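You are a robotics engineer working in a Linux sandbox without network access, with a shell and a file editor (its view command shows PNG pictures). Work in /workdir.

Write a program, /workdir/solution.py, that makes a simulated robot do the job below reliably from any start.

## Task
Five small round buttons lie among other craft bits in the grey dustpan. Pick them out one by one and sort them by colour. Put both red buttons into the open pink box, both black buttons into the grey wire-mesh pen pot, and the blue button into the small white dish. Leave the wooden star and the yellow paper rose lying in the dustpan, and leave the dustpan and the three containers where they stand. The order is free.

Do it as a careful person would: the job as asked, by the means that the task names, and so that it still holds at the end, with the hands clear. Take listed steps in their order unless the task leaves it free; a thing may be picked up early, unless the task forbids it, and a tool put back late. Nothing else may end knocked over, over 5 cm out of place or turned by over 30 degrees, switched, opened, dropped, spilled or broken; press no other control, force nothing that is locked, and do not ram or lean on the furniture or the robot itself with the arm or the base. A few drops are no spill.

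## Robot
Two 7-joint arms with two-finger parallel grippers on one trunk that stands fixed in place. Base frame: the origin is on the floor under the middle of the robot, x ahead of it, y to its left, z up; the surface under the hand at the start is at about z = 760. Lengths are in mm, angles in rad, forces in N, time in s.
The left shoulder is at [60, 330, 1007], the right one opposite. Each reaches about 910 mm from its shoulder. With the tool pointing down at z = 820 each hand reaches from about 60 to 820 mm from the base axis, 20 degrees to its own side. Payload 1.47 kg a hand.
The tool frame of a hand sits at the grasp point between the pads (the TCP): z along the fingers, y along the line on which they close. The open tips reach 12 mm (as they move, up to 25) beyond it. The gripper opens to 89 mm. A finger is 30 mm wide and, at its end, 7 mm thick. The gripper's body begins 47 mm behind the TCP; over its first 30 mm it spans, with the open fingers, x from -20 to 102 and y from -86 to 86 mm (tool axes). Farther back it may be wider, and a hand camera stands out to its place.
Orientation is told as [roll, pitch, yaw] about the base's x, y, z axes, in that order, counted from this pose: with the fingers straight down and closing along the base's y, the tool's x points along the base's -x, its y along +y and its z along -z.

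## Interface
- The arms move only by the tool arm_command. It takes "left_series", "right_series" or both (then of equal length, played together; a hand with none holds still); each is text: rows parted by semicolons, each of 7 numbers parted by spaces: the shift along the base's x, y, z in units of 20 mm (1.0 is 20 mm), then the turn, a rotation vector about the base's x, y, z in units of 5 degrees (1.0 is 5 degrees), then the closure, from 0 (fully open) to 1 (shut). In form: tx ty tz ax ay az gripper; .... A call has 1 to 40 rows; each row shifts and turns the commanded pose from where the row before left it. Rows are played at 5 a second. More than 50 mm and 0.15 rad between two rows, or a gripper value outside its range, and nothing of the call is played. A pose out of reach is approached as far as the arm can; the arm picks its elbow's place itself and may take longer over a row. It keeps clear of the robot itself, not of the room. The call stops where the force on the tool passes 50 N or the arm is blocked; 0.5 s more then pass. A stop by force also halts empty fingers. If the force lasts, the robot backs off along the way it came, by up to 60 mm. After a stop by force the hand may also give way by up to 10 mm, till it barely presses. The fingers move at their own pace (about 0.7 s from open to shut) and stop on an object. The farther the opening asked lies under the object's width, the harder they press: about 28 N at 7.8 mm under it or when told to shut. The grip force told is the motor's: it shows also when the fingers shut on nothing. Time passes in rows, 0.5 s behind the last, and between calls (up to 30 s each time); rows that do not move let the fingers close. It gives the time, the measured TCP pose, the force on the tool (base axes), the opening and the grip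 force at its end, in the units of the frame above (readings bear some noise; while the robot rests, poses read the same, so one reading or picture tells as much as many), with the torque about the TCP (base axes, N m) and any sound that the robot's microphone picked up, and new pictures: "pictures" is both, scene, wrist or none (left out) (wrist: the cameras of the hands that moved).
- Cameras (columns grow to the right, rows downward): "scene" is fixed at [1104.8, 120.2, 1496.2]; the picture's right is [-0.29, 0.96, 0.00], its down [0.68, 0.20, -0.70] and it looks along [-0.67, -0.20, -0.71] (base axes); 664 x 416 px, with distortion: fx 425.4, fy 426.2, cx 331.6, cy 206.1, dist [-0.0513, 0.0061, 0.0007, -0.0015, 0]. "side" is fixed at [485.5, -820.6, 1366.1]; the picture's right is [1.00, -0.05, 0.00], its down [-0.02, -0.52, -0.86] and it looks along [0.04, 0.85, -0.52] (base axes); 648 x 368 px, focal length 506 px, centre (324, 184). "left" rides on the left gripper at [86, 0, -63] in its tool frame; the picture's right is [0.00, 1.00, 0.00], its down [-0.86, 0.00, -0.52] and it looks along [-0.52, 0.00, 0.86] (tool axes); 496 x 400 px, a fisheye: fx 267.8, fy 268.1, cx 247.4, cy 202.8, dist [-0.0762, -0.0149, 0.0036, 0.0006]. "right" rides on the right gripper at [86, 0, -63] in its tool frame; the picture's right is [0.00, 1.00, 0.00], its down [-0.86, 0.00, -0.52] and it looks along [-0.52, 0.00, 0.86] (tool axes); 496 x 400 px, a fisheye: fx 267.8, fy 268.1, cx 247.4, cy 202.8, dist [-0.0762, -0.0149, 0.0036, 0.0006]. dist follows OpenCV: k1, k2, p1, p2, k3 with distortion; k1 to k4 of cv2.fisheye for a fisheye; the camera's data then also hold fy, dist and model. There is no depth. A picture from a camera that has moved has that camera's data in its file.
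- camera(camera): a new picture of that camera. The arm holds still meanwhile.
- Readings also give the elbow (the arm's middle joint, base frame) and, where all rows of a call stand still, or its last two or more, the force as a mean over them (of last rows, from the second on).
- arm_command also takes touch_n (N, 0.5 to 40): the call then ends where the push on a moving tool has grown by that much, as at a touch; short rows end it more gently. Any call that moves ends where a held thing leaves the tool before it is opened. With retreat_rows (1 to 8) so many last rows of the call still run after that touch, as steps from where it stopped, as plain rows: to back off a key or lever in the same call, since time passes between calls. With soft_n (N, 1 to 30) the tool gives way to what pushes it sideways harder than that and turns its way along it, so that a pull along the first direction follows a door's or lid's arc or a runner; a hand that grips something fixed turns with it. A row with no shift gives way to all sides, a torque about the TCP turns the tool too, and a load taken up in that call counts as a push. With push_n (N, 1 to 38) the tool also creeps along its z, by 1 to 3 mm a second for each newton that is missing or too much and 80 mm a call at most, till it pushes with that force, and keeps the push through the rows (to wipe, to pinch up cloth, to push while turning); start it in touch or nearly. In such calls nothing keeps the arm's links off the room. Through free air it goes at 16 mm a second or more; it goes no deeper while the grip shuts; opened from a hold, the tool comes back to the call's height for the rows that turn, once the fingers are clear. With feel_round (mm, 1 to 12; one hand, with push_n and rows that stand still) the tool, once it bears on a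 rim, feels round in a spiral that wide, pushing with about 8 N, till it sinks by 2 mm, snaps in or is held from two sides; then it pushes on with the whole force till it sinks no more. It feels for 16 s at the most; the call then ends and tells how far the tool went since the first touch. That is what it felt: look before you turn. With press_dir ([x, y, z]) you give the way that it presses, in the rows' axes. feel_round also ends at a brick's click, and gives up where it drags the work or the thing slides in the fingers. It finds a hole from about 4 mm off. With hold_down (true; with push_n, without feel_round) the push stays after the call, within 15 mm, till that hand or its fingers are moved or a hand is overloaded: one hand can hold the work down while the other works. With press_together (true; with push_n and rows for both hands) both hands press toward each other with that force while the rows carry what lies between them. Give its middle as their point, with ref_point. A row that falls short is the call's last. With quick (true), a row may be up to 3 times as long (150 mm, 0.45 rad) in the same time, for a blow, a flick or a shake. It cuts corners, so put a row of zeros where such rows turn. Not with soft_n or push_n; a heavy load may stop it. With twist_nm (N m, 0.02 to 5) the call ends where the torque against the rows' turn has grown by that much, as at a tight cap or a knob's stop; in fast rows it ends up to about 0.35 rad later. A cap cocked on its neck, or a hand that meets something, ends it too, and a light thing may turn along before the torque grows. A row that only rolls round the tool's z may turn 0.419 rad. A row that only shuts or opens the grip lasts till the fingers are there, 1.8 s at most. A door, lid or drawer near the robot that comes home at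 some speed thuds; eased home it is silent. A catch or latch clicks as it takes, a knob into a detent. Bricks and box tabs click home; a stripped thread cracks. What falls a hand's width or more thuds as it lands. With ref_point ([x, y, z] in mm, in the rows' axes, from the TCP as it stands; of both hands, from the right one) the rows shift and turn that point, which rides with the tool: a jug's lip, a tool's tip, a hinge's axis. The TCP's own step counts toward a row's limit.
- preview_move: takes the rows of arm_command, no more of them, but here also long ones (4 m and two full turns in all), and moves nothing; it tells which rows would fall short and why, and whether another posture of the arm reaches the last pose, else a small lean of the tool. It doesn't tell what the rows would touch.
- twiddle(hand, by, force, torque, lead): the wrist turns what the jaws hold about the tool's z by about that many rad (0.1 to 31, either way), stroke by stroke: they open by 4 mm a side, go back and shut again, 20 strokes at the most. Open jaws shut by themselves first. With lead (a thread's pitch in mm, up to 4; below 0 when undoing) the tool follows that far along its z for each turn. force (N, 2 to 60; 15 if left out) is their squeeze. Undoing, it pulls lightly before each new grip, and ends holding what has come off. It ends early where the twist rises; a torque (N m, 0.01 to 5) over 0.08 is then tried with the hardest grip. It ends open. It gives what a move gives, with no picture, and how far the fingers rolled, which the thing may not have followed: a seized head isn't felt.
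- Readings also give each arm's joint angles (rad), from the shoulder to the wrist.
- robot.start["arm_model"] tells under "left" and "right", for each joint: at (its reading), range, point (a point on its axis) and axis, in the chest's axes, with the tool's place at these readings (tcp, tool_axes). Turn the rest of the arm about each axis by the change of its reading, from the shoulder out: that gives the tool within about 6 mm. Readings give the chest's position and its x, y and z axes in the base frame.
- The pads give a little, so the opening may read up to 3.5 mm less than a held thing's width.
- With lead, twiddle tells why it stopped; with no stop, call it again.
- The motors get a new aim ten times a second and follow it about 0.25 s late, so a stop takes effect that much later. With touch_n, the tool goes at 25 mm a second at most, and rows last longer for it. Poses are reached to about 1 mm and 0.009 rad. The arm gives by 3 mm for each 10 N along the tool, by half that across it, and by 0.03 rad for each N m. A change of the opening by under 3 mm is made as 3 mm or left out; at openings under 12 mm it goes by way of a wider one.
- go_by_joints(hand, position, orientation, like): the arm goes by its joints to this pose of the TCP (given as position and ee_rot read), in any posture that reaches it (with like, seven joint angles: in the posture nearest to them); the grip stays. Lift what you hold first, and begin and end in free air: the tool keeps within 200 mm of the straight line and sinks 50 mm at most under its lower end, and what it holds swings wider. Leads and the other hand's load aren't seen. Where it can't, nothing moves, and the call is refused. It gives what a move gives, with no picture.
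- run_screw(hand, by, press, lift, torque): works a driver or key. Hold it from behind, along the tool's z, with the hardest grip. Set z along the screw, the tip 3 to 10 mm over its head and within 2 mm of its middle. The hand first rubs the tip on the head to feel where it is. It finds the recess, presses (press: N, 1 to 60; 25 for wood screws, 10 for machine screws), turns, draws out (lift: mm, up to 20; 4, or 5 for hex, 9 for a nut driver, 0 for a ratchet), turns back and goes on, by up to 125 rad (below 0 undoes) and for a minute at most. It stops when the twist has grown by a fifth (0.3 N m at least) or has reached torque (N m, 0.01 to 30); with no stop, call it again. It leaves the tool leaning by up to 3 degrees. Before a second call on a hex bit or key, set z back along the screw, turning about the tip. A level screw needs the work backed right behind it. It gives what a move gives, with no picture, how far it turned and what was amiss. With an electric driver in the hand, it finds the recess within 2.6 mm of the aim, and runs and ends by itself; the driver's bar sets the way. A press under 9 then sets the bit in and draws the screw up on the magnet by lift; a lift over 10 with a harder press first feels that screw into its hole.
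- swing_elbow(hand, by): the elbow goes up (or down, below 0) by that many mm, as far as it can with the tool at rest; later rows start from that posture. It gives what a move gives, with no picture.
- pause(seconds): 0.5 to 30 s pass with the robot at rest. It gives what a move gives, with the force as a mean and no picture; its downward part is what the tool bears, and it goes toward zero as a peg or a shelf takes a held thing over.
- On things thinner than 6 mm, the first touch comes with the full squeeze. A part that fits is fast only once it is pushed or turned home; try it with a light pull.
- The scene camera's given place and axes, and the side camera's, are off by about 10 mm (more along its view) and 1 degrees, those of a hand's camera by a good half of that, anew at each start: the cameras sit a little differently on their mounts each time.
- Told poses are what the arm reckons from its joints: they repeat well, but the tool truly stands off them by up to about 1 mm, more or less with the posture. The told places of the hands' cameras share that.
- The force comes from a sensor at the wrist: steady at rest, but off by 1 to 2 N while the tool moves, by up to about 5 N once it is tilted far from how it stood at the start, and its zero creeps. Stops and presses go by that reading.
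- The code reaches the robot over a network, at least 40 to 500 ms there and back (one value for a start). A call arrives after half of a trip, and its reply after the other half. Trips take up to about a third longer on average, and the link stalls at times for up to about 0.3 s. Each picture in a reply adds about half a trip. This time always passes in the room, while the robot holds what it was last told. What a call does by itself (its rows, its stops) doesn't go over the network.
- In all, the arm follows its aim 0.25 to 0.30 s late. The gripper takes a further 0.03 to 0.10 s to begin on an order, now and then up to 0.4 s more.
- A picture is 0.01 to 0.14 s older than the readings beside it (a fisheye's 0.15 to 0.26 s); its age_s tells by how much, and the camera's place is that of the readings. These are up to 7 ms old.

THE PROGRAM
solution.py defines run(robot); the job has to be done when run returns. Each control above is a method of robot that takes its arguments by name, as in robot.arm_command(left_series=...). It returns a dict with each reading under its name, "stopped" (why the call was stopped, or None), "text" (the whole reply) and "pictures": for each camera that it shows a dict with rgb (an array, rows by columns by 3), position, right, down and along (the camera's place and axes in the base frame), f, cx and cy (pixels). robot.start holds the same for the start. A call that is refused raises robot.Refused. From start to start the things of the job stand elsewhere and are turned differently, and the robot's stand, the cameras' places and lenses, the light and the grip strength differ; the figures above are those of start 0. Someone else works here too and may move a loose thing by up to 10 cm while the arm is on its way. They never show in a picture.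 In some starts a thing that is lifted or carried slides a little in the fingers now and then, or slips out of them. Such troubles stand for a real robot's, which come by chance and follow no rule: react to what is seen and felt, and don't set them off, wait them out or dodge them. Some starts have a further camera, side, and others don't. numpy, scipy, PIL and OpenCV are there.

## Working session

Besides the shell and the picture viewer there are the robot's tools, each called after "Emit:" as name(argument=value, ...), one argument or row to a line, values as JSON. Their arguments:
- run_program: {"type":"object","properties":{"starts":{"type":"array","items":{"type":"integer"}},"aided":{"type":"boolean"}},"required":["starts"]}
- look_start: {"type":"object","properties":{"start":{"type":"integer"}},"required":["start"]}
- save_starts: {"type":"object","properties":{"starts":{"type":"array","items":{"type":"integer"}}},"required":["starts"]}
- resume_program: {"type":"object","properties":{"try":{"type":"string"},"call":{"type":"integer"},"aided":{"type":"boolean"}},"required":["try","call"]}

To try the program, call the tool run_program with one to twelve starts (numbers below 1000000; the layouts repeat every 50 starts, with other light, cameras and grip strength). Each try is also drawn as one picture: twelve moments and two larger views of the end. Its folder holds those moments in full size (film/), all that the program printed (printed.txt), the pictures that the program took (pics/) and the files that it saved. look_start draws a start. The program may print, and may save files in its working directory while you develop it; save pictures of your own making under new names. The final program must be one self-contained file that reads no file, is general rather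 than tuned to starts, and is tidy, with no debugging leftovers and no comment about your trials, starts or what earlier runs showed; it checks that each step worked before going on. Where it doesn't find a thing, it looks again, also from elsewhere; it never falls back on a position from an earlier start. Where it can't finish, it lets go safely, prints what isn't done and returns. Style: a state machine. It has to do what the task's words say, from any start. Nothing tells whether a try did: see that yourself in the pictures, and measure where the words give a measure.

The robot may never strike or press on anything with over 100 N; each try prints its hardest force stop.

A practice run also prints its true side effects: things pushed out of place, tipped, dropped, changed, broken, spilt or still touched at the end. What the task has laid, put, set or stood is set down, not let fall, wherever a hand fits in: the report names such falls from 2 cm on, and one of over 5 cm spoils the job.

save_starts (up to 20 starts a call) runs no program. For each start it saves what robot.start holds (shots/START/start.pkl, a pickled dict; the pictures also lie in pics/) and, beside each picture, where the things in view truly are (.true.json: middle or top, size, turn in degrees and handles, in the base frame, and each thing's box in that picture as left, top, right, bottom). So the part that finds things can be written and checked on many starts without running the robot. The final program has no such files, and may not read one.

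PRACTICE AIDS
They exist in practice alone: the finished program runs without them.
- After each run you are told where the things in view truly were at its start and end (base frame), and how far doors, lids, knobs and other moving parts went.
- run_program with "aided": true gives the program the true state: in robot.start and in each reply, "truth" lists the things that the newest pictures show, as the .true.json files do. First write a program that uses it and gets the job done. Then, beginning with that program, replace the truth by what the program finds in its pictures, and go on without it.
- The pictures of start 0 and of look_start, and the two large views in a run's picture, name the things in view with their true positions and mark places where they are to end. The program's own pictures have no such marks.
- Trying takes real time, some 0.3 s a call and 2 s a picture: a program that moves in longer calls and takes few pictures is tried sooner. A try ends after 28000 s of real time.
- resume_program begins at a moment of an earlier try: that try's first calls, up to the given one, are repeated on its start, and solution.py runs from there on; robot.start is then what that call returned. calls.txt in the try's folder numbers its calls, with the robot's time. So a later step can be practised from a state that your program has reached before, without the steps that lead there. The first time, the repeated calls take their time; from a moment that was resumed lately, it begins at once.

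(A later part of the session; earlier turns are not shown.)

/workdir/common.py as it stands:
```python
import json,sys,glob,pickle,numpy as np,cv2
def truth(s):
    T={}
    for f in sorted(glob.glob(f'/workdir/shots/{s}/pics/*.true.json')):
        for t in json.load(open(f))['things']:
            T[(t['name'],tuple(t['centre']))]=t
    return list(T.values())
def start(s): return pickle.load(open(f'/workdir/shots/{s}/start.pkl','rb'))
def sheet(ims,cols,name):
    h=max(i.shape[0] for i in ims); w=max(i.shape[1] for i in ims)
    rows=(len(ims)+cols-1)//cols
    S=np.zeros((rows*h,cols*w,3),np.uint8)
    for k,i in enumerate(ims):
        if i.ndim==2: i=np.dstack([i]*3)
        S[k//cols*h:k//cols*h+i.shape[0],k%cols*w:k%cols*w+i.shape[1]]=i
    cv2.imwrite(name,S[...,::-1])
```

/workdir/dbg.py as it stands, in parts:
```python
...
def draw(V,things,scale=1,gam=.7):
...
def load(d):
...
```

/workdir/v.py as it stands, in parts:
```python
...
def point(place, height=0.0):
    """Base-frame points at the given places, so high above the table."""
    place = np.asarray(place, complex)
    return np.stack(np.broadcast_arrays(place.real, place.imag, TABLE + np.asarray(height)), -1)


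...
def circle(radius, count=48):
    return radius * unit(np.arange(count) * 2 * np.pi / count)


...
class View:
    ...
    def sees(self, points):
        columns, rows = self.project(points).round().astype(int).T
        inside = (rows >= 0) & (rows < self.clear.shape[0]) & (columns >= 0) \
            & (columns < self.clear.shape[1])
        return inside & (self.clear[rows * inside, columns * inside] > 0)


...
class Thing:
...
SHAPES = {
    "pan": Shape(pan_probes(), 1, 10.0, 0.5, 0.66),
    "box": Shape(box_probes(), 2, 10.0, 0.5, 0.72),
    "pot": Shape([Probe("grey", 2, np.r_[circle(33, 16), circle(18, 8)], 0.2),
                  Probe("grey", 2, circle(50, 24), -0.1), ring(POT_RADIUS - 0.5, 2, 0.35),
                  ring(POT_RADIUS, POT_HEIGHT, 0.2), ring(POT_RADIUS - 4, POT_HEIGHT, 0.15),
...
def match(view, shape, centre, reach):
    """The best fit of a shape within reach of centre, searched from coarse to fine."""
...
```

```bash
cd /workdir && cat src/d_job.py
```

```text
# --------------------------------------------------------------------------------------- job

SURVEY = (340 - 170j, 470 + 110j, 600 - 200j, 800 - 40j)
SEARCH = [complex(x, y * way) for x, way in ((340, 1), (540, -1), (740, 1))
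          for y in (320, 110, -110, -320)]
WORK_AREA = (560 - 70j, 470.0)
CLEAR = 0.6                                  # a button with this score is not taken for a shadow
MAX_STEPS = 260


class Sorter:
    """The state machine.  Each state is a method that returns the next state, or None at the end."""

    def __init__(self, robot):
        self.hand = Hand(robot)
        self.things = {}                        # pan, containers and bottle, by name
        self.counted = {colour: 0 for colour in HOME}    # buttons known to be in their container
        self.taken = []                         # where the buttons in the box lie, in its own axes
        self.survey_views = []
        self.rounds = {"survey": 0, "calibrate": 0, "search": 0}
        self.calibrated = False
        self.relocated = False                  # the container ahead has just been seen from above
        self.button = None                      # the one being fetched
        self.bits = np.empty((0, 3))            # points on the small things around it
        self.target = None                      # the pose to grasp, drag or release at
        self.pull = None                        # the shift of a drag
        self.lost = None                        # a button astray: its colour and where to look
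        self.losses = []                        # all places where one was lost
        self.itinerary = []                     # places still to be searched
        self.misses = []                        # places where an attempt on a button failed
        self.problems = []

    # ---- helpers

    def obstacles(self):
        return np.vstack([body(name, thing) for name, thing in self.things.items()])

    def surface(self, place):
        for name in ("pot", "dish", "box", "pan"):
            if gap_to(name, self.things[name], place) < (-8 if name == "dish" else 0):
                return name
        return "table"

    def misses_at(self, place):
        return sum(abs(place - miss) < 15 for miss in self.misses)

    def travel(self, goal, look=False):
        """Go to a pose, or to above it, high enough to clear everything."""
        here, height = self.hand.pose, TRAVEL
        if "bottle" in self.things \
                and np.abs(line(here.place, goal.place) - self.things["bottle"].place).min() < 70:
            height = BOTTLE_HEIGHT + 15
        clear = here.lifted(max(here.height, CARRY))
        poses = [pose for pose in (clear, clear.backed(height)) if pose.height > here.height + 3]
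        return self.hand.move(*poses, goal.backed(max(goal.height, height)), look=look)

    def look(self, place, height, swing=0.0, stand_off=0.0):
        self.travel(looking_at(place, height, swing, stand_off), look=True)
        return self.hand.view()

    def locate(self, view, name, centre, reach):
        if name == "dish" and "pot" in self.things:
            pot = self.things["pot"].world(circle(POT_RADIUS + 4, 24))
            view = view.without(np.vstack([point(pot), point(pot, POT_HEIGHT)]))
        return match(view, SHAPES[name], centre, reach)

    def track(self, view, name, aside=False):
        """Find a thing again near where it last was.  Returns whether it was seen.

        One that is seen from aside is only updated if it has clearly been moved.
        """
        known, shape = self.things[name], SHAPES[name]
        found = self.locate(view, name, known.place, 130)
        if abs(found.place - known.place) > 14:
            unmoved = self.locate(view, name, known.place, 12)
            if found.score < max(unmoved.score + 0.1, shape.accept):
                found = unmoved
        if found.score < shape.confirm:
            return False
        if abs(found.place - known.place) > 14 or not aside:
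            self.things[name] = found
        return True

    def track_around(self, view, place, but=None):
        for name in SHAPES.keys() - {but}:
            known = self.things[name].place
            if abs(known - place) < 90:
                self.track(view, name)
            elif abs(known - place) < 330 and view.sees(point(known + circle(50, 16), 20)).mean() > 0.8:
                self.track(view, name, aside=True)

    def masked(self, view):
        """The view without the pan's back, whose comb and handle have button-like marks."""
        pan, (a, b) = self.things["pan"], PAN_HALF
        for xs, ys, zs in (((a - 3, a + 4), (-b - 3, b + 3), (0, PAN_HEIGHT)),
                           ((a - 16, a + 4), (-b - 3, b + 3), (PAN_HEIGHT,)),
                           ((a + 70, a + 135), (-16, 16), (50, 66))):
            part = block(xs, np.linspace(*ys, 5), zs)
            view = view.without(point(pan.world(place_of(part)), part[:, 2]))
        return view

    def buttons(self, view, place, reach, **options):
        return find_buttons(self.masked(view), place, reach, **options)

    def astray(self, button):
        """Whether a button is not in its container, can be reached and has not been given up."""
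        return self.surface(button.place) not in ("pot", HOME.get(button.colour)) \
            and button.place.real > TABLE_EDGE and looking_at(button.place, CARRY).in_reach \
            and self.misses_at(button.place) < 5

    def strays(self, view, place, reach):
        return [button for button in self.buttons(view, place, reach) if self.astray(button)]

    def upended(self, view, place):
        return [button for colour in self.missing()
                for button in find_upended(self.masked(view), place, 150, colour) if self.astray(button)]

    def note_bits(self, view):
        """Remember the other buttons around the chosen one, and the wooden and yellow things."""
        centre = self.button.place
        places = (centre + grid(180, 3.0))[Plan(view, centre, 180, 3.0, 8).cue("warm") > 0]
        places = places[(np.abs(places - centre) > 13) & (gap_to("box", self.things["box"], places) > 15)]
        others = [body("button", b) for b in self.buttons(view, centre, 180, accept=0.6)
                  if abs(b.place - centre) > 12]
        self.bits = np.vstack([point(places, 6), point(places, 13), *others])

    def lose(self, place):
        self.lost, self.relocated = Thing(place, colour=self.button.colour), False
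        self.losses.append(place)

    def contents(self, colour, enough):
        """Count the buttons of a colour in their container, from more sides if they are too few."""
        name, best = HOME[colour], []
        for swing in (0.0, 0.9, -0.9):
            view = self.look(self.things[name].place, TRAVEL + 10, swing, 70 * (name == "pot"))
            self.track(view, name)
            thing = self.things[name]
            seen = [b.place for b in find_buttons(view, thing.place, 120, FLOOR[name])
                    if b.colour == colour and gap_to(name, thing, b.place) < -8]
            best = max(best, seen, key=len)
            if len(best) >= enough:
                break
        if name == "box":
            self.taken = [self.things[name].local(place) for place in best]
        return len(best)

    # ---- states

    def start(self):
        self.hand.park_left()
        self.hand.grip(OPEN)
        return self.survey

    def survey(self):
        """Photograph the table from above; later rounds do it from other sides."""
        self.rounds["survey"] += 1
        if self.rounds["survey"] > 5:
            self.problems.append("the dustpan or a container could not be found")
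            return self.finish
        swing, height = ((0.0, 300), (-0.9, 240), (0.9, 240))[(self.rounds["survey"] - 1) % 3]
        self.survey_views = [self.look(place, height, swing) for place in SURVEY]
        return self.identify

    def identify(self):
        """Find the dustpan in the survey and, once the camera is calibrated, the rest."""
        for name in SHAPES if self.calibrated else ("pan",):
            found = max((self.locate(view, name, *WORK_AREA) for view in self.survey_views),
                        key=lambda thing: thing.score)
            if found.score < SHAPES[name].accept:
                return self.survey
            self.things[name] = found
        if not self.calibrated:
            return self.calibrate
        bottle = find_bottle(self.survey_views, self.things["dish"].place, 260)
        if bottle.score > 0.0:
            self.things["bottle"] = bottle
        return self.choose if self.hand.empty else self.carry

    def calibrate(self):
        """See the buttons from several sides, to learn how the camera sits on the hand."""
        self.rounds["calibrate"] += 1
        twist = 0.4 * (self.rounds["calibrate"] - 1)
        views = []
        for spot, height, swing in ((0, 190, 0.0), (30j, 130, 1.4), (-20 - 30j, 130, -0.2),
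                                    (20, 135, -1.6)):
            views.append(self.look(self.things["pan"].world(spot), height, swing - twist))
            if len(views) == 1 and not self.track(views[0], "pan"):
                return self.survey
        agreed = calibrate(self.hand.lens, views, self.things["pan"].place)
        self.calibrated = agreed or self.rounds["calibrate"] >= 3
        return self.identify if self.calibrated else self.calibrate

    def choose(self):
        """Look for a button to fetch: one that was lost, or else the foremost in the dustpan.

        A faint one is only taken if its colour is missing and no other side shows a clearer one.
        """
        lost, self.lost = self.lost, None
        sightings = []
        for swing in (0.0, -1.0, 1.0):
            place = (lost or self.things["pan"]).place
            view = self.look(place, 165, swing)
            self.track_around(view, place)
            strays = self.strays(view, (lost or self.things["pan"]).place, 170)
            sightings += [(b, view) for b in strays if b.colour in ([lost.colour] if lost else HOME)
                          and (b.score > CLEAR or b.colour in self.missing())]
            if any(b.score > CLEAR for b, _ in sightings) or not (strays or self.missing()):
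                break
        if not sightings:
            return self.choose if lost else self.audit

        def rank(sighting):
            button = sighting[0]
            order = abs(button.place - place) if lost else self.things["pan"].local(button.place).real
            return button.score <= CLEAR, order + 100 * self.misses_at(button.place) - 200 * button.score

        self.button, view = min(sightings, key=rank)
        self.note_bits(view)
        return self.reach

    def reach(self):
        """Bring the fingers over the button, and aim them from close by unless a wall hides it."""
        place, tried = self.button.place, self.misses_at(self.button.place)
        walls = self.obstacles()
        for cloud in (np.vstack([walls, self.bits]), walls):       # it may lie on top of a bit
            grasp = plan_grasp(place, self.things, cloud, tried)
            drag = plan_drag(place, self.things, cloud) if grasp is None or tried in (2, 4) else None
            if grasp or drag:
                break
        if drag:
            pose, self.hand.opening, self.pull = drag
        elif grasp:
            pose, self.hand.opening = grasp
        else:
            return self.missed
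        if not self.travel(pose) or self.hand.feel(pose.backed(AIM), look=True):
            return self.missed
        near = [b.place for b in self.buttons(self.hand.view(), place, 20, accept=0.35,
                                              floor=ground(self.things, place, SEAT))
                if b.colour in (self.button.colour, "glare") and abs(b.place - place) < 8]
        if not near and distance_to(place, place_of(walls)) > 32:
            return self.missed
        self.target = pose.moved(point(near[0]) - point(place)) if near and not drag else pose
        return self.drag if drag else self.grasp

    def topple(self):
        """Make sure from overhead that a button stands on its edge, and push it over."""
        place = self.button.place
        self.misses += [place] * 2
        view = self.look(place, TRAVEL, 0.4, 50)
        seen = [b for b in find_upended(view, place, 40, self.button.colour) if abs(b.place - place) < 10]
        if not seen:
            return self.search
        plan = plan_topple(seen[0], self.things, np.vstack([self.obstacles(), self.bits]))
        if plan:
            pose, self.hand.opening, shift = plan
            if self.travel(pose):
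                self.hand.feel(pose.lifted(CARRY), pose, pose.moved(shift))
        self.lose(place)
        return self.choose

    def drag(self):
        """Slide a button that the fingers can't straddle to where they can, with a light press.

        It goes in short stages, and ends if the fingertip drops off the button.
        """
        touched = self.hand.touch_down(self.target, 6)
        start, place = self.hand.pose, self.button.place
        if not touched or abs(start.height - self.target.height + 0.5) > 2.6:
            return self.missed
        self.misses.append(place)
        above = start.height - ground(self.things, place, SEAT)
        for place in line(place, place + complex(place_of(self.pull)), 9)[1:]:
            goal = start.moved(point(place) - point(self.button.place)).lifted(self.hand.pose.height)
            moved = self.hand.move(goal, step=3, push_n=4.0, press_dir=[0, 0, -1])
            if not moved or self.hand.pose.height < ground(self.things, place, SEAT) + above - 2.5:
                break
        self.lose(complex(place))
        return self.choose

    def grasp(self):
        """Touch down beside the button, pinch it by its edge and lift it."""
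        if not self.hand.touch_down(self.target, 6) or self.hand.pose.height > self.target.height + 4:
            return self.missed
        opening = self.hand.opening
        self.hand.grip(GRIP)
        if not self.hand.holding:
            self.hand.grip(opening)
            return self.missed
        self.hand.move(self.hand.pose.moved(10 * UP), step=5)
        return self.carry

    def missed(self):
        self.misses.append(self.button.place)
        if self.surface(self.button.place) != "pan":
            self.lose(self.button.place)
        return self.choose

    def carry(self):
        """Take the button to just above its container's rim, and correct the aim from there.

        It is carried low and clear of the other containers, so that a slip does little harm.
        """
        name = HOME[self.button.colour]
        before = self.things[name]
        pose = plan_release(name, before, self.obstacles(), self.taken if name == "box" else [])
        if pose is None:
            self.problems.append(f"the {name} is out of reach")
            return self.finish
        here, gate = self.hand.pose, pose.lifted(GATE[name])
        route = plan_route(here.place, gate.place, self.things, place_of(self.bits), name)
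        arrived = self.hand.holding and self.hand.move(*carry_poses(here, route, gate, self.things),
                                                       step=24, look=True)
        if not self.hand.holding:
            return self.dropped
        checked, self.relocated = self.relocated, False
        if not arrived or not (self.track(self.hand.view(), name) or checked):
            return self.relocate
        shift = self.things[name].place - before.place
        if abs(shift) > 14:
            return self.carry
        self.target = pose if name == "box" else pose.moved(point(shift) - point(0))
        return self.lower

    def relocate(self):
        """The container is not where it was: look for it from higher up."""
        name = HOME[self.button.colour]
        for height, swing in ((165, 0.0), (220, 0.6), (220, -0.8)):
            view = self.look(self.things[name].place, height, swing, 70)
            if not self.hand.holding:
                return self.dropped
            if self.track(view, name):
                self.track_around(view, self.things[name].place, but=name)
                self.relocated = True
                return self.carry
        return self.survey

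    def lower(self):
        """Go down till the button touches the floor or, in the pot, as deep as the hand fits."""
        name = HOME[self.button.colour]
        self.hand.touch_down(self.target, 0 if name == "pot" else 4)
        if not self.hand.holding:
            return self.release
        error = self.hand.pose.tip - self.target.tip
        if abs(place_of(error)) > 8 + 15 * abs(self.target.lean) \
                or error[2] > (4 if name == "pot" else 14):
            self.hand.move(self.hand.pose.lifted(GATE[name]))
            return self.carry
        return self.release

    def release(self):
        """Let go, and see from above that the button lies in its container."""
        colour, spot = self.button.colour, self.hand.pose.place
        in_pot, before = HOME[colour] == "pot", self.counted[colour]
        self.hand.grip(RELEASE, rise=0.0 if in_pot else 1.0)
        seen = self.contents(colour, 1 if in_pot else before + 1)
        self.counted[colour] = before + 1 if in_pot and seen else seen
        if self.counted[colour] <= before:
            self.lose(spot)
        return self.choose

    def dropped(self):
        print(f"a {self.button.colour} button slipped out of the fingers")
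        self.lose(self.hand.pose.place)
        self.hand.opening = OPEN
        return self.choose

    def audit(self):
        """The dustpan is empty: check that every container holds what it should.

        In the narrow pot one button may hide the other.
        """
        for colour, name in HOME.items():
            hidden = name == "pot" and self.counted[colour] >= WANTED[colour]
            seen = self.contents(colour, 1 if hidden else WANTED[colour])
            self.counted[colour] = WANTED[colour] if hidden and seen else seen
        return self.search if self.missing() else self.finish

    def missing(self):
        return [colour for colour in HOME if self.counted[colour] < WANTED[colour]]

    def search(self):
        """Look for a button that is still missing: where one was lost, then all over the table."""
        if not self.itinerary:
            self.rounds["search"] += 1
            if self.rounds["search"] > 3:
                return self.finish
            self.itinerary = self.losses[::-1][:3] + SEARCH
        place = self.itinerary.pop(0)
        view = self.look(place, 190, (0.5, -0.8, 0.0)[self.rounds["search"] - 1])
        for button in self.strays(view, place, 200):
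            if button.colour in self.missing():
                self.lost = button
                return self.choose
        upended = self.upended(view, place)
        if not upended:
            return self.search
        self.button = upended[0]
        self.note_bits(view)
        return self.topple

    def finish(self):
        """Put down whatever is still held, take the hand clear and say what is left undone."""
        if self.hand.holding:
            pose = looking_at(self.things["pan"].world(-20), FLOOR["pan"])
            self.travel(pose)
            self.hand.touch_down(pose, 4)
            self.hand.grip(RELEASE, rise=1.0)
        self.travel(looking_at(450 - 200j, 280))
        return None

    def run(self):
        state = self.start
        for step in range(MAX_STEPS + 1):
            if step == MAX_STEPS:
                self.problems.append("gave up after too many attempts")
                state = self.finish
            try:
                state = state()
            except self.hand.robot.Refused as refusal:
                self.problems.append(f"the robot refused a move ({refusal})")
                state = None if state == self.finish else self.finish
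            if state is None:
                break
        self.problems += [f"only {self.counted[colour]} of {WANTED[colour]} {colour} seen in the "
                          f"{HOME[colour]}" for colour in self.missing()]
        print("not done: " + "; ".join(self.problems) if self.problems else "all buttons sorted")


def run(robot):
    Sorter(robot).run()
```

```bash
cd /workdir && cat src/z_dev.py; cat t_id.py; cat build.sh; cat /tmp/e1.py; cat sm.py; ls runs | tail -30
```

```text
# ---- development wrapper
import pickle, sys, time, traceback
AID = @AID@
NAMES={'pan':'dustpan','box':'gift box','pot':'pen pot','dish':'bead dish','bottle':'glue bottle'}
class Spy:
    def __init__(s,robot):
        s.r=robot; s.start=robot.start; s.Refused=robot.Refused; s.log=[]; s.state='-'; s.T={}; s.B=[]; s.f=open('trace.txt','w'); s.note('start',robot.start,{}); s.n=0
    def say(s,*a): print(*a,file=s.f); s.f.flush()
    def note(s,fn,r,kw):
        for t in r.get('truth') or []:
            for k,n in NAMES.items():
                if t['name']==n:
                    p=complex(*t['centre'][:2]); y=np.radians(t['yaw'])
                    if k=='pan': y+=np.pi; p-=63*unit(y)
                    if k in s.T and abs(s.T[k].place-p)>2: s.say('   TRUTH moved',k,np.round(s.T[k].place),np.round(p))
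                    s.T[k]=Thing(complex(p),float(y),1.0)
        if r.get('truth'): s.B=[t['centre']+[t['tilt']] for t in r['truth'] if t['name']=='button']
        pics=r.get('pictures') or {}
        s.log.append(dict(fn=fn,state=s.state,r={k:v for k,v in r.items() if k not in('pictures','text','arm_model')},pic=pics.get('right'),T={k:(t.place,t.yaw) for k,t in s.T.items()},B=list(s.B)))
        if 'right_position' in r:
            s.say('  %3d'%(len(s.log)-1),r['clock'],r['right_position'],'w',r['right_width'],'Fz',r['right_force'][2],'P' if pics else '',(r['stopped'] or '')[:100], r.get('sound') or '')
    def __getattr__(s,fn):
        def call(**kw):
            r=getattr(s.r,fn)(**kw); s.note(fn,r,kw)
            if r.get('clock',0)>@LIMIT@: raise RuntimeError('time limit of the test')
            return r
        return call
STRESS = @STRESS@
class Dev(Sorter):
    forced=0; pending=True
    def spot(self):
        rng=np.random.default_rng(int(abs(self.hand.robot.start['right_position'][0]*10+self.hand.robot.start['left_position'][1]*1000))+self.forced*77)
        pan,box=self.things['pan'],self.things['box']; col=self.button.colour; sg=rng.choice([-1,1]); u=rng.uniform
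        for _ in range(50):
            kind=rng.choice(STRESS)
            p={'side':pan.world(u(-90,60)+1j*sg*u(100,108)),'back':pan.world(u(70,80)+1j*u(-90,90)),'corner':pan.world(78+106j*sg),
               'out':pan.world(u(-100,-30)-1j*u(134,138)),'lip':pan.world(u(-115,-55)+1j*u(-100,100)),
               'boxout':box.world(rng.choice([sg*108+1j*u(-60,60),sg*88j+u(-80,80)])),'pot':self.things['pot'].place+54*unit(u(0,7)),'dishout':self.things['dish'].place+54*unit(u(0,7)),
               'boxin':box.world(rng.choice([sg*80+1j*u(-50,50),sg*60j+u(-70,70),u(-50,50)+0j])),'dishin':self.things['dish'].place+u(0,15)*unit(u(0,7)),
               'bit':pan.world(rng.choice([70+0j,23-100j])+u(0,20)*unit(u(0,7))),'far':self.things['dish'].place-u(70,110)*unit(bearing(self.things['dish'].place)+u(-1,1))}[kind]
            if (kind,col) in (('boxin','red'),('dishin','blue')) or p.real<280: continue
            if kind in('boxout','pot','dishout','far') and self.surface(p)!='table': continue
            return kind,complex(p)
    def carry(self):
        if STRESS and self.pending and self.hand.holding:
            self.pending=False; self.forced+=1; kind,p=self.spot()
            pose=looking_at(p,20); pose=Pose(point(p,20),pose.heading,pose.lean); cloud=self.obstacles()
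            best=None
            for sw in np.radians([0,45,-45,90,-90]) if abs(pose.lean)<.1 else [0]:
                q=replace(pose,heading=pose.heading+sw)
                while clearance(q,RELEASE,cloud)<4: q=q.moved(3*UP)
                if best is None or q.height<best.height: best=q
            self.travel(best.lifted(TRAVEL)); self.hand.feel(best)
            self.hand.robot.say('FORCED',kind,self.button.colour,np.round(p),'h',round(best.height),'held',self.hand.holding)
            self.hand.grip(RELEASE); self.lose(p); self.hand.opening=OPEN
            return self.choose
        return Sorter.carry(self)
    def release(self):
        self.pending=True
        return Sorter.release(self)
    def where(self):
        p=self.button.place; B=self.hand.robot.B; b=min(B,key=lambda b:abs(complex(*b[:2])-p)) if B else [0,0,0,0]
        return 'pan(%.0f,%.0f) '%(self.things['pan'].local(p).real,self.things['pan'].local(p).imag)+' '.join('%s%.0f'%(n,gap_to(n,t,p)) for n,t in self.things.items() if n!='pan' and gap_to(n,t,p)<40)+' err%.1f z%.0f tilt%.0f'%(abs(complex(*b[:2])-p),b[2]-760,min(b[3],180-b[3]))
    def locate(self,view,name,centre,reach):
        t=Sorter.locate(self,view,name,centre,reach); spy=self.hand.robot; T=spy.T.get(name)
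        spy.say('      locate',name,np.round(t.place,1),round(np.degrees(t.yaw)),'score %.2f'%t.score,'' if T is None else 'err %.1f'%abs(t.place-T.place), 'WRONG' if T is not None and t.score>SHAPES[name].accept and abs(t.place-T.place)>(12 if self.calibrated else 25) else '')
        if AID and T is not None and reach>200 and t.score<SHAPES[name].accept and False: return replace(T)
        return t
    def run(self):
        spy=self.hand.robot
        for n in 'start survey identify calibrate choose reach grasp missed carry relocate drag lower release audit search finish dropped topple'.split():
            if not hasattr(self,n): continue
            def wrapd(n=n,f=getattr(self,n)):
                spy.state=n; spy.say(n.upper(),self.button and (self.button.colour,np.round(self.button.place,1)),spy.B if n in('grasp','dropped','finish','missed') else '',self.where() if n in('reach','topple') else '')
                r=f()
                if n=='calibrate': spy.say('      mount',self.hand.lens.mount[:3].round(1),np.degrees(self.hand.lens.mount[3:]).round(2),self.calibrated)
                if n=='identify': spy.say('      things',{k:(np.round(t.place),round(t.score,2)) for k,t in self.things.items()},spy.T.get('bottle'))
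                if n=='reach' and r!=self.missed: spy.say('      grasp at',self.target,'open',self.hand.opening,'pull',self.pull)
                return r
            setattr(self,n,wrapd)
        Sorter.run(self)
def run(robot):
    spy=Spy(robot); job=Dev(spy); t0=time.process_time()
    try: job.run()
    except Exception: traceback.print_exc(file=spy.f); print(traceback.format_exc()[-600:] if 'time limit of' not in traceback.format_exc() else 'test time limit')
    print('cpu %.0f'%(time.process_time()-t0),'misses',len(job.misses))
    pickle.dump(dict(log=spy.log,mount=job.hand.lens.mount,cast=job.hand.lens.cast),open('log.pkl','wb'))
from dbg import *
import inspect
from multiprocessing import Pool
exec(inspect.getsource(v.match).replace('def match(view, shape, centre, reach)','def match2(view, shape, centre, reach, avoid)').replace('places[likely &','places[likely & (np.abs(places-avoid)>60) &'),v.__dict__)
runs=sorted(sum([glob.glob('runs/'+a+'*') for a in sys.argv[1:]],[]))
def job(d):
    cv2.setNumThreads(1); Vs=[V for V in load(d) if V.e['state']=='survey'][:4]; T={k:v.Thing(*t) for k,t in Vs[-1].e['T'].items()}; R={}
    for n in('pot','dish','box'):
        W=Vs
        if n=='dish':
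            pot=T['pot'].world(v.circle(44,24)); W=[V.without(np.vstack([v.point(pot),v.point(pot,98)])) for V in Vs]
        t=sorted([v.match(V,v.SHAPES[n],T[n].place,14).score for V in W])[::-1]
        f=max((v.match2(V,v.SHAPES[n],*v.WORK_AREA,T[n].place) for V in W),key=lambda t:t.score)
        fs=sorted([v.match(V,v.SHAPES[n],f.place,14).score for V in W])[::-1]
        R[n]=(t[0]-f.score,d[5:],np.round(t,2).tolist(),np.round(fs,2).tolist(),np.round(f.place).item())
    return R
R=Pool(2).map(job,runs,1)
for n in('pot','dish','box'):
    print(n,'min true',min(r[n][2][0] for r in R))
    for r in sorted(r[n] for r in R)[:6]: print('  %.2f'%r[0],*r[1:])
#!/bin/bash
# build.sh final | dev | aid
cd /workdir
cat src/a_head.py src/b_vision.py src/c_motion.py src/d_job.py > v.py
case $1 in
final) cp v.py solution.py;;
dev) (cat v.py; sed -e 's/@AID@/False/' -e "s/@LIMIT@/${3:-900}/" -e "s/@STRESS@/'$2'.split()/" src/z_dev.py) > solution.py;;
aid) (cat v.py; sed 's/@AID@/True/' src/z_dev.py) > solution.py;;
esac
python3 -c "import ast;ast.parse(open('solution.py').read())"
import re
def sub(f,a,b,n=1):
    p='/workdir/src/'+f; s=open(p).read(); assert s.count(a)==n,(f,a,s.count(a)); open(p,'w').write(s.replace(a,b))
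def between(f,a,b,new):
    p='/workdir/src/'+f; s=open(p).read(); i=s.index(a); j=s.index(b,i); open(p,'w').write(s[:i]+new+s[j:])
# sm.py runprefix : one line per attempt that is out of the ordinary
import sys,re,glob
for d in sorted(glob.glob(f'/workdir/runs/{sys.argv[1]}*')):
    print('==',d.split('/')[-1]); segs=[]; n=0
    for l in open(d+'/trace.txt'):
        l=l.rstrip().replace('np.complex128','').replace('np.float64','')
        m=re.match(r'\s+(\d+) \d+\.\d \[',l)
        if m:
            n=int(m[1])
            if 'left the tool' in l and segs: segs[-1].append('LEFT')
            elif segs and 'as much as' not in l and re.search(r'Fz \S+ P? +[a-zA-Z]{3}',l): segs[-1].append('STOP<'+l.split('Fz')[1][6:70]+'>')
            continue
        if l.startswith(('REACH','TOPPLE')):
            m=re.match(r"\w+ \('(\w+)', \((.*?)\)\) +(.*)",l); segs.append(['@%d %s %s'%(n+1,m[1],m[3])]+['topple']*l.startswith('TOP'))
        elif l.startswith('FORCED'): segs[-1].append('\n  '+l)
        elif 'Error' in l or 'WRONG' in l: segs[-1].append(l.strip()) if segs else print(l)
        elif l[0]!=' ' and segs and not l.startswith(('Trace','CHOOSE')): segs[-1].append(l.split()[0].lower())
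    prev=True
    for s in segs:
        t=' '.join(s[1:]); plain=re.fullmatch('grasp carry lower (LEFT )?release( audit finish)?',t)
        if not (plain and prev): print('  ',s[0],'|',re.sub('(search )+','S ',t).replace('grasp carry lower release','OK').replace('grasp carry','gc'))
        prev=bool(plain) or t.endswith('release')
015_start35
015_start50
015_start55
015_start77
015_start78
015_start93
016_start102
016_start103
016_start106
016_start107
016_start108
016_start109
016_start110
016_start111
016_start112
016_start113
016_start114
016_start115
017_start116
017_start118
017_start119
017_start120
017_start121
017_start122
017_start123
017_start125
017_start126
017_start129
017_start130
017_start132
```

```bash
cd /workdir && cat dbg.py; cat /tmp/q.py; ./build.sh dev "" ; ls runs | wc -l; time python3 t_id.py 013 014 015 016 017
```

```text
from common import *
import v
def draw(V,things,scale=1,gam=.7):
    im=(255*(V.picture['rgb']/255.)**gam).astype(np.uint8)
    im[V.clear==0]=im[V.clear==0]//2+np.array([0,0,60],np.uint8)
    if scale!=1: im=cv2.resize(im,None,fx=scale,fy=scale,interpolation=cv2.INTER_CUBIC)
    for k,t in things:
        if t is None: continue
        C={'pan':[(v.polyline(v.corners_of(v.PAN_HALF),5),3),(v.line(108-122j,108+122j,5),47)],'box':[(v.polyline(v.corners_of(v.BOX_HALF),5),40)],'pot':[(v.circle(40),98),(v.circle(39),2)],'dish':[(v.circle(42),30)],'button':[(v.circle(13,16),6)],'bottle':[(v.circle(20,16),0),(v.circle(8,8),130)]}[k]
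        for c,h in C:
            for p in V.project(v.point(t.world(c),h)): cv2.circle(im,tuple(((p+.5)*scale).astype(int).tolist()),0 if scale==1 else 1,(0,255,0) if k!='dish' else (255,0,255),-1)
        p=V.project(v.point(t.place))*scale
        cv2.putText(im,'%s %.2f'%(t.colour or k,t.score),(int(p[0])+8,int(p[1])),0,.4,(255,255,0) if k!='dish' else(255,0,0),1)
    return im
def load(d):
    D=pickle.load(open(d+'/log.pkl','rb')); lens=v.Lens(); lens.mount=D['mount']; lens.cast=D['cast']
    out=[]
    for i,e in enumerate(D['log']):
        if e['pic'] is not None and i>0:
            w=e['r']['right_width']; V=v.View(e['pic'],lens,w,17<w<24.5 and e['r']['right_gripper_force']>5)
            V.i=i; V.e=e; V.run=d.split('/')[-1]; out.append(V)
    return out
import sys; sys.path.insert(0,'/workdir')
from dbg import *
def show(run,i,extra=[]):
    V=[V for V in load('/workdir/runs/'+run) if V.i>=i][0]
    T=[(k,v.Thing(*t)) for k,t in V.e['T'].items() if k!='bottle']
    im=draw(V,[('button',b) for b in v.find_buttons(V,V.e['T']['pan'][0],260)]+extra,1)
    cv2.putText(im,'%s %d %s'%(run,V.i,V.e['state']),(5,15),0,.5,(255,255,255)); return im
if __name__=='__main__':
    sheet([show(*a) for a in eval(sys.argv[1])],3,'/workdir/pics/a.png')
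69
pot min true 0.58
  0.05 017_start121 [0.58, 0.49, 0.0, 0.0] [0.54, 0.47, 0.39, 0.0] (744+136j)
  0.12 014_start93 [0.68, 0.67, 0.66, 0.0] [0.55, 0.35, 0.33, 0.2] (394+176j)
  0.13 017_start119 [0.73, 0.55, 0.11, 0.0] [0.6, 0.37, 0.24, 0.0] (242+74j)
  0.13 015_start93 [0.69, 0.68, 0.67, 0.0] [0.56, 0.35, 0.32, 0.2] (392+176j)
  0.15 016_start103 [0.73, 0.68, 0.0, 0.0] [0.58, 0.47, 0.43, 0.0] (730+1j)
  0.17 017_start126 [0.7, 0.66, 0.0, 0.0] [0.53, 0.4, 0.26, 0.12] (294+88j)
dish min true 0.79
  0.20 017_start116 [0.82, 0.78, 0.74, 0.71] [0.62, 0.57, 0.36, 0.34] (300+258j)
  0.20 015_start77 [0.79, 0.73, 0.0, 0.0] [0.57, 0.0, 0.0, 0.0] (968-200j)
  0.21 016_start108 [0.79, 0.78, 0.0, 0.0] [0.58, 0.0, 0.0, 0.0] (968-294j)
  0.21 016_start103 [0.81, 0.77, 0.75, 0.0] [0.6, 0.0, 0.0, 0.0] (970-297j)
  0.22 014_start77 [0.81, 0.74, 0.0, 0.0] [0.59, 0.0, 0.0, 0.0] (968-200j)
  0.22 016_start109 [0.81, 0.81, 0.79, 0.0] [0.59, 0.0, 0.0, 0.0] (966-246j)
box min true 0.74
  0.16 015_start77 [0.89, 0.88, 0.87, 0.0] [0.73, 0.65, 0.37, 0.0] (346-472j)
  0.17 014_start77 [0.9, 0.88, 0.88, 0.0] [0.73, 0.64, 0.36, 0.0] (346-471j)
  0.18 017_start129 [0.91, 0.9, 0.89, 0.0] [0.73, 0.6, 0.0, 0.0] (344-474j)
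  0.21 016_start102 [0.96, 0.93, 0.82, 0.0] [0.75, 0.61, 0.39, 0.0] (348-475j)
  0.21 017_start120 [0.92, 0.91, 0.86, 0.0] [0.71, 0.67, 0.44, 0.0] (389-474j)
  0.28 013_start42 [0.96, 0.86, 0.68, 0.0] [0.68, 0.6, 0.56, 0.0] (441-504j)
real	1m32.525s
user	2m34.150s
sys	0m24.940s
```

```bash
cd /workdir && cat > /tmp/s.py <<'E'
import sys; sys.path.insert(0,'/workdir')
from dbg import *
ims=[]
for run in sys.argv[1:]:
    Vs=[V for V in load('/workdir/runs/'+run) if V.e['state']=='survey'][:4]
    T=[(k,v.Thing(*t)) for k,t in Vs[-1].e['T'].items() if k in('pot',)]
    for V in Vs: ims.append(draw(V,T))
sheet(ims,4,'/workdir/pics/a.png')
E
python3 /tmp/s.py 017_start121 017_start119 017_start118
```

```text
(no output)
```

View /workdir/pics/a.png

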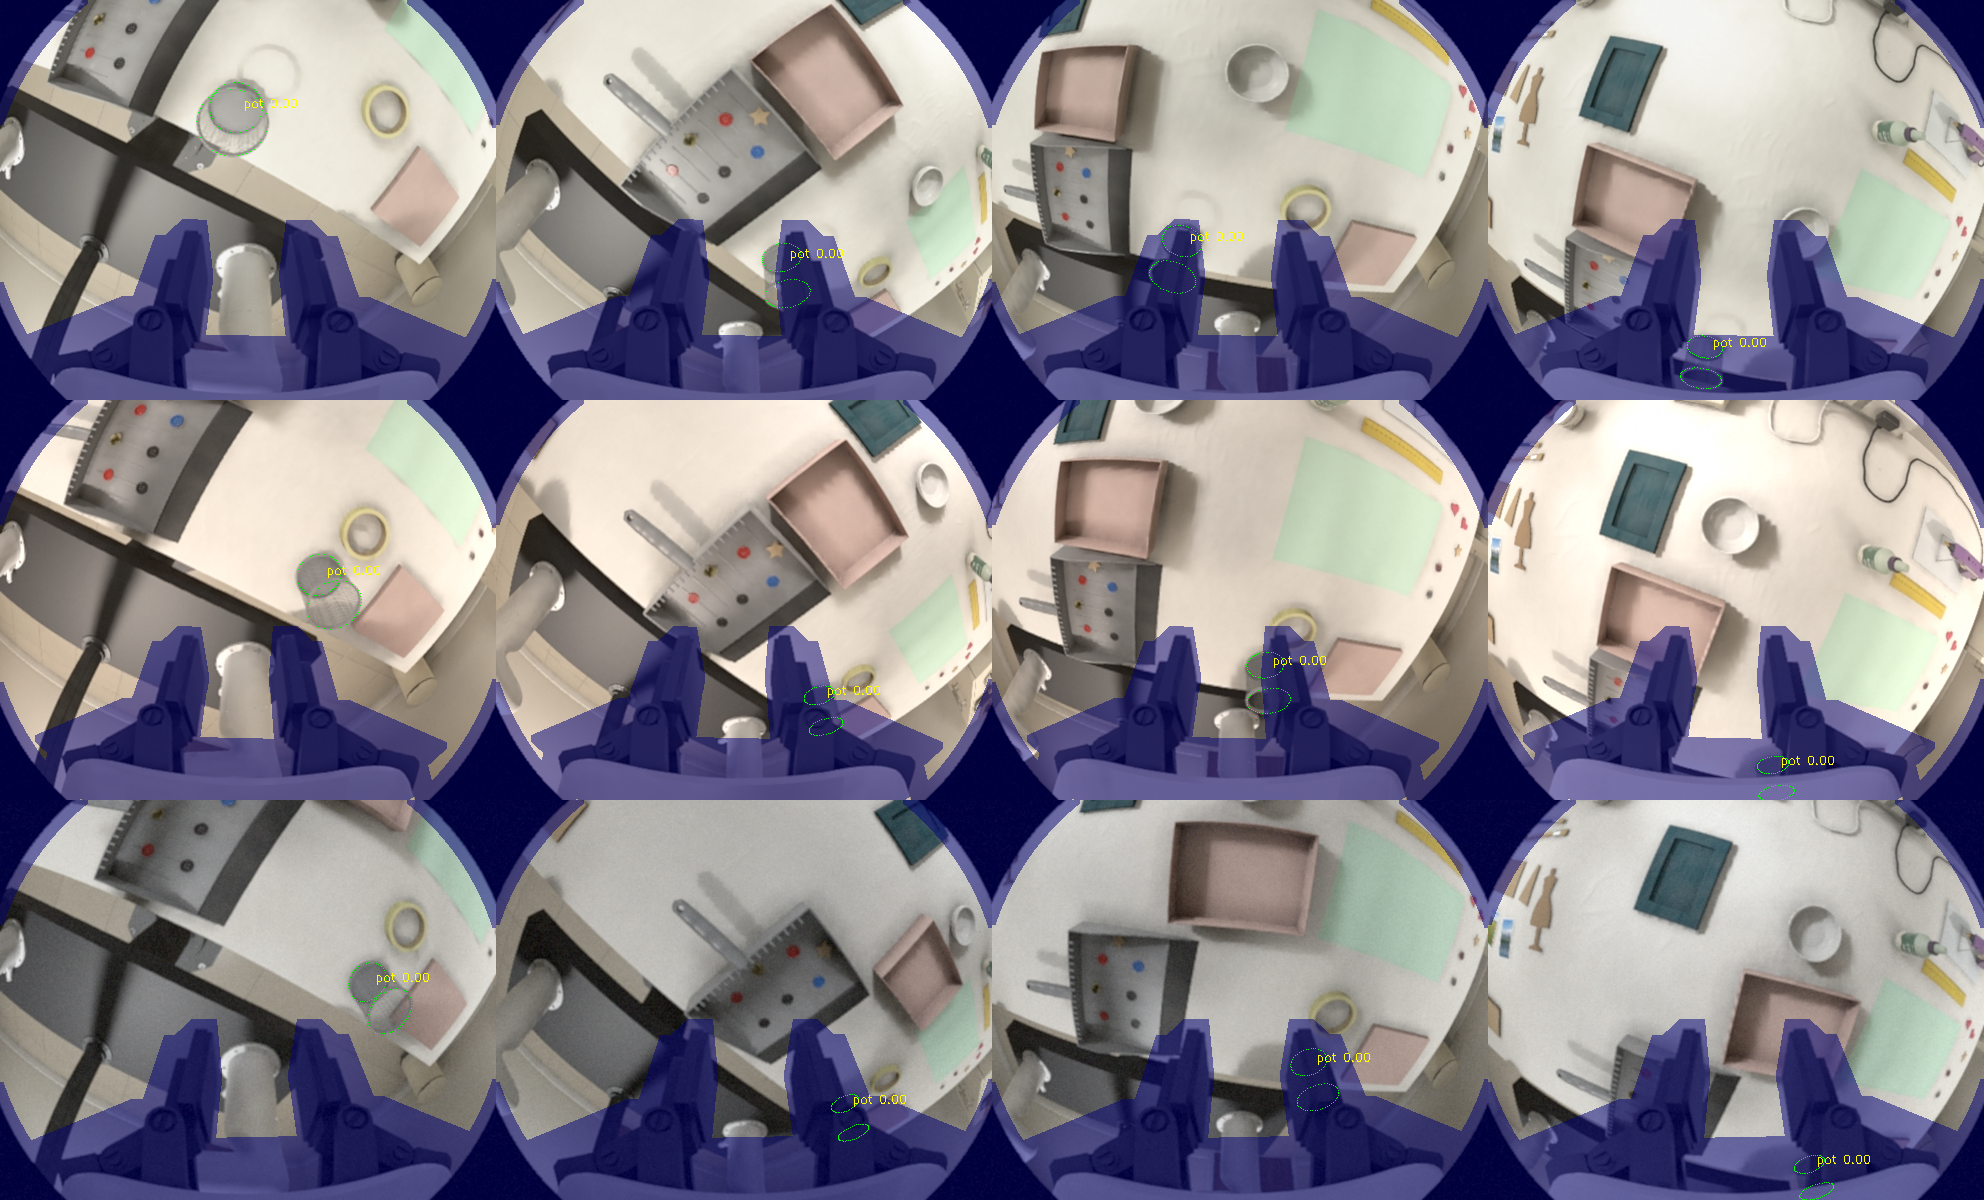

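```bash
cd /workdir && cat common.py | head -40; ls shots | tr '\n' ' '; cat > /tmp/d.py <<'E'
import json,glob,numpy as np
import matplotlib
E
python3 - <<'E'
import json,glob,numpy as np,os
R={}
for d in sorted(glob.glob('/workdir/shots/*'),key=lambda s:int(os.path.basename(s))):
    f=glob.glob(d+'/pics/*scene*.true.json') or glob.glob(d+'/*scene*.true.json')
    if not f: continue
    T=json.load(open(f[0]))
    T=T if isinstance(T,list) else T.get('things',T)
    for t in T:
        R.setdefault(t['name'],[]).append((int(os.path.basename(d)),*t['centre'][:2]))
for n in ('pen pot','gift box','bead dish','dustpan'):
    print(n,' '.join('%d:(%.0f,%.0f)'%r for r in R[n]))
print(R.keys())
E
```

```text
import json,sys,glob,pickle,numpy as np,cv2
def truth(s):
    T={}
    for f in sorted(glob.glob(f'/workdir/shots/{s}/pics/*.true.json')):
        for t in json.load(open(f))['things']:
            T[(t['name'],tuple(t['centre']))]=t
    return list(T.values())
def start(s): return pickle.load(open(f'/workdir/shots/{s}/start.pkl','rb'))
def sheet(ims,cols,name):
    h=max(i.shape[0] for i in ims); w=max(i.shape[1] for i in ims)
    rows=(len(ims)+cols-1)//cols
    S=np.zeros((rows*h,cols*w,3),np.uint8)
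    for k,i in enumerate(ims):
        if i.ndim==2: i=np.dstack([i]*3)
        S[k//cols*h:k//cols*h+i.shape[0],k%cols*w:k%cols*w+i.shape[1]]=i
    cv2.imwrite(name,S[...,::-1])
0 1 10 11 12 13 14 15 16 17 18 19 2 20 21 22 23 24 25 26 27 28 29 3 30 31 32 33 34 35 36 37 38 39 4 40 41 42 43 44 45 46 47 48 49 5 6 7 8 9 pen pot 0:(375,-298) 1:(576,-195) 2:(521,-142) 3:(314,-323) 4:(262,-277) 5:(344,-202) 6:(555,-101) 7:(550,-175) 8:(286,-92) 9:(294,-284) 10:(662,-178) 11:(431,-273) 12:(318,-263) 13:(471,-102) 14:(375,-231) 15:(382,-227) 16:(645,-196) 17:(281,-375) 18:(345,-407) 19:(313,-329) 20:(378,-80) 21:(338,-152) 22:(352,-254) 23:(374,-127) 24:(495,-133) 25:(658,-252) 26:(332,-201) 27:(395,-133) 28:(589,-226) 29:(323,-33) 30:(534,-205) 31:(417,-261) 32:(430,-139) 33:(743,-111) 34:(636,-202) 35:(468,-273) 36:(604,-258) 37:(487,-233) 38:(567,-229) 39:(492,-152) 40:(618,-148) 41:(292,-251) 42:(573,-144) 43:(680,-114) 44:(429,-187) 45:(294,-236) 46:(641,27) 47:(340,-212) 48:(605,-200) 49:(691,-192)
gift box 0:(690,63) 1:(640,22) 2:(657,120) 3:(590,-62) 4:(590,29) 5:(689,70) 6:(756,63) 7:(683,70) 8:(590,94) 9:(590,-10) 10:(588,109) 11:(640,-62) 12:(759,-127) 13:(818,-39) 14:(657,112) 15:(640,163) 16:(590,99) 17:(618,-155) 18:(658,-184) 19:(590,13) 20:(600,168) 21:(606,70) 22:(820,-105) 23:(640,45) 24:(843,-2) 25:(767,20) 26:(640,26) 27:(654,150) 28:(768,70) 29:(590,185) 30:(683,41) 31:(594,20) 32:(693,70) 33:(690,168) 34:(690,88) 35:(640,-18) 36:(640,-44) 37:(576,20) 38:(690,105) 39:(590,74) 40:(640,34) 41:(590,16) 42:(741,106) 43:(702,70) 44:(597,120) 45:(708,24) 46:(801,-36) 47:(643,64) 48:(640,-10) 49:(841,21)
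bead dish 0:(819,-134) 1:(751,-196) 2:(672,-155) 3:(715,-259) 4:(567,-137) 5:(871,-96) 6:(790,-162) 7:(845,-28) 8:(830,-134) 9:(751,-104) 10:(797,-168) 11:(656,-236) 12:(569,-152) 13:(600,-201) 14:(616,-129) 15:(712,-21) 16:(484,-124) 17:(804,-178) 18:(809,-156) 19:(779,-46) 20:(764,-21) 21:(667,-208) 22:(635,-158) 23:(784,-146) 24:(646,-111) 25:(796,-161) 26:(769,-153) 27:(851,-9) 28:(915,-108) 29:(688,10) 30:(748,-138) 31:(565,-159) 32:(630,-118) 33:(804,3) 34:(767,-183) 35:(833,-221) 36:(824,-107) 37:(674,-247) 38:(639,-71) 39:(814,-92) 40:(788,-120) 41:(687,-143) 42:(745,-114) 43:(849,33) 44:(596,-101) 45:(514,-126) 46:(533,-199) 47:(552,-215) 48:(840,-130) 49:(582,-83)
dustpan 0:(470,121) 1:(420,80) 2:(437,178) 3:(370,-4) 4:(370,87) 5:(469,128) 6:(420,209) 7:(463,128) 8:(370,152) 9:(370,48) 10:(370,17) 11:(420,-4) 12:(370,15) 13:(420,166) 14:(431,128) 15:(420,221) 16:(370,157) 17:(370,51) 18:(420,24) 19:(370,71) 20:(383,178) 21:(386,128) 22:(420,55) 23:(420,103) 24:(448,128) 25:(547,78) 26:(420,84) 27:(435,178) 28:(548,128) 29:(370,243) 30:(470,60) 31:(374,78) 32:(473,128) 33:(470,226) 34:(470,146) 35:(420,40) 36:(370,116) 37:(356,78) 38:(470,163) 39:(370,132) 40:(420,92) 41:(370,74) 42:(521,178) 43:(482,128) 44:(377,178) 45:(307,178) 46:(420,96) 47:(420,56) 48:(420,48) 49:(420,175)
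dict_keys(['button', 'gift box', 'pen pot', 'bead dish', 'rolled paper rose', 'dustpan', 'masking tape roll', 'wooden star', 'gift box lid', 'green paper sheet', 'lake photo', 'cardboard dress cut-out'])
```

```bash
cd /workdir && cat > t_lid.py <<'E'
from dbg import *
from multiprocessing import Pool
runs=sorted(sum([glob.glob('runs/'+a+'*') for a in sys.argv[1:]],[]))
def job(d):
    cv2.setNumThreads(1); s=int(d.split('start')[1])%50
    lid=[t for t in truth(s) if t['name']=='gift box lid']
    if not lid: return []
    L=complex(*lid[0]['centre'][:2]); out=[]
    for V in load(d):
        T={k:v.Thing(*t) for k,t in V.e['T'].items()}
        if 'box' not in T: continue
        st=V.e['state']; tip=complex(*V.e['r']['right_position'][:2])
        if V.sees(v.point(L+v.circle(60,12),10)).mean()>.7 and abs(tip-L)<300:
            out.append(('lid',round(v.match(V,v.SHAPES['box'],L,90).score,2),d[5:],V.i,st,round(abs(tip-L)),round(V.e['r']['right_position'][2]-785)))
        if st in('release','audit') and abs(tip-T['box'].place)<30:
            out.append(('box',round(v.match(V,v.SHAPES['box'],T['box'].place,20).score,2),d[5:],V.i,st))
        if st in('release','audit') and abs(tip-T['dish'].place)<80 and abs(tip-T['box'].place)>30 and abs(tip-T['pot'].place)>100:
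            out.append(('dish',round(v.match(V,v.SHAPES['dish'],T['dish'].place,20).score,2),d[5:],V.i,st))
    return out
R=sum(Pool(2).map(job,runs,1),[])
for r in sorted(r for r in R if r[0]=='lid')[::-1][:14]: print(r)
for n in('box','dish'):
    print(len([r for r in R if r[0]==n]))
    for r in sorted(r for r in R if r[0]==n)[:6]: print(r)
print([t for t in truth(0) if 'lid' in t['name']])
E
time python3 t_lid.py 01
```

```text
('lid', 0.94, '016_start109', 42, 'carry', 269, 120)
('lid', 0.94, '016_start109', 18, 'carry', 269, 120)
('lid', 0.75, '016_start109', 46, 'release', 277, 135)
('lid', 0.75, '016_start109', 22, 'release', 277, 135)
('lid', 0.74, '016_start109', 73, 'audit', 276, 135)
('lid', 0.73, '010_start67', 45, 'carry', 187, 123)
('lid', 0.73, '010_start67', 18, 'carry', 185, 123)
('lid', 0.73, '010_start17', 60, 'carry', 184, 122)
('lid', 0.73, '010_start17', 18, 'carry', 186, 123)
9
('box', 0.87, '016_start109', 70, 'release')
('box', 0.87, '016_start109', 72, 'audit')
('box', 0.88, '016_start109', 58, 'release')
('box', 0.98, '010_start17', 78, 'release')
('box', 0.98, '010_start17', 91, 'release')
('box', 0.98, '010_start17', 93, 'audit')
6
('dish', 0.64, '010_start67', 79, 'audit')
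('dish', 0.66, '010_start17', 95, 'audit')
('dish', 0.66, '010_start67', 34, 'release')
('dish', 0.66, '016_start109', 34, 'release')
('dish', 0.67, '016_start109', 74, 'audit')
('dish', 0.72, '010_start17', 44, 'release')
[]
real	0m2.379s
user	0m3.395s
sys	0m0.207s
```

```bash
cd /workdir && python3 - <<'E'
from common import *
for s in range(50):
    for t in truth(s):
        if 'lid' in t['name']: print(s,t)
E
cat > /tmp/s2.py <<'E'
import sys; sys.path.insert(0,'/workdir')
from dbg import *
ims=[]
for run,i in eval(sys.argv[1]):
    V=[V for V in load('/workdir/runs/'+run) if V.i>=i][0]
    t=v.match(V,v.SHAPES['box'],345-474j,110); print(t)
    ims.append(draw(V,[('box',t)]))
sheet(ims,3,'/workdir/pics/a.png')
E
python3 /tmp/s2.py "[('016_start109',42),('016_start109',46),('010_start67',45),('016_start102',2),('017_start119',18),('016_start103',20)]"
```

```text
9 {'name': 'gift box lid', 'centre': [340.0, -550.0, 768.0], 'size': [196.0, 156.0, 16.0], 'yaw': -90.0, 'tilt': 0, 'foot_top_z': [760.0, 776.0], 'box': [435, 305, 535, 368]}
17 {'name': 'gift box lid', 'centre': [340.0, -550.0, 768.0], 'size': [196.0, 156.0, 16.0], 'yaw': -90.0, 'tilt': 0, 'foot_top_z': [760.0, 776.0], 'box': [247, 306, 295, 367]}
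18 {'name': 'gift box lid', 'centre': [390.0, -600.0, 768.0], 'size': [196.0, 156.0, 16.0], 'yaw': -90.0, 'tilt': 0, 'foot_top_z': [760.0, 776.0]}
Thing(place=(316.875-525.875j), yaw=0.0, score=0.9356961113758788, colour=None, upended=False)
Thing(place=(360.625-528.375j), yaw=0.0, score=0.7527178160244706, colour=None, upended=False)
Thing(place=(348.125-544j), yaw=1.5853407372281827, score=0.7480525542251136, colour=None, upended=False)
Thing(place=(347.5-475.25j), yaw=1.5853407372281827, score=0.7502839091420175, colour=None, upended=False)
Thing(place=(351.875-580.25j), yaw=1.687151610261185, score=0.2670407813815692, colour=None, upended=False)
Thing(place=(361.875-573.375j), yaw=0.0, score=0.5770955653951946, colour=None, upended=False)
```

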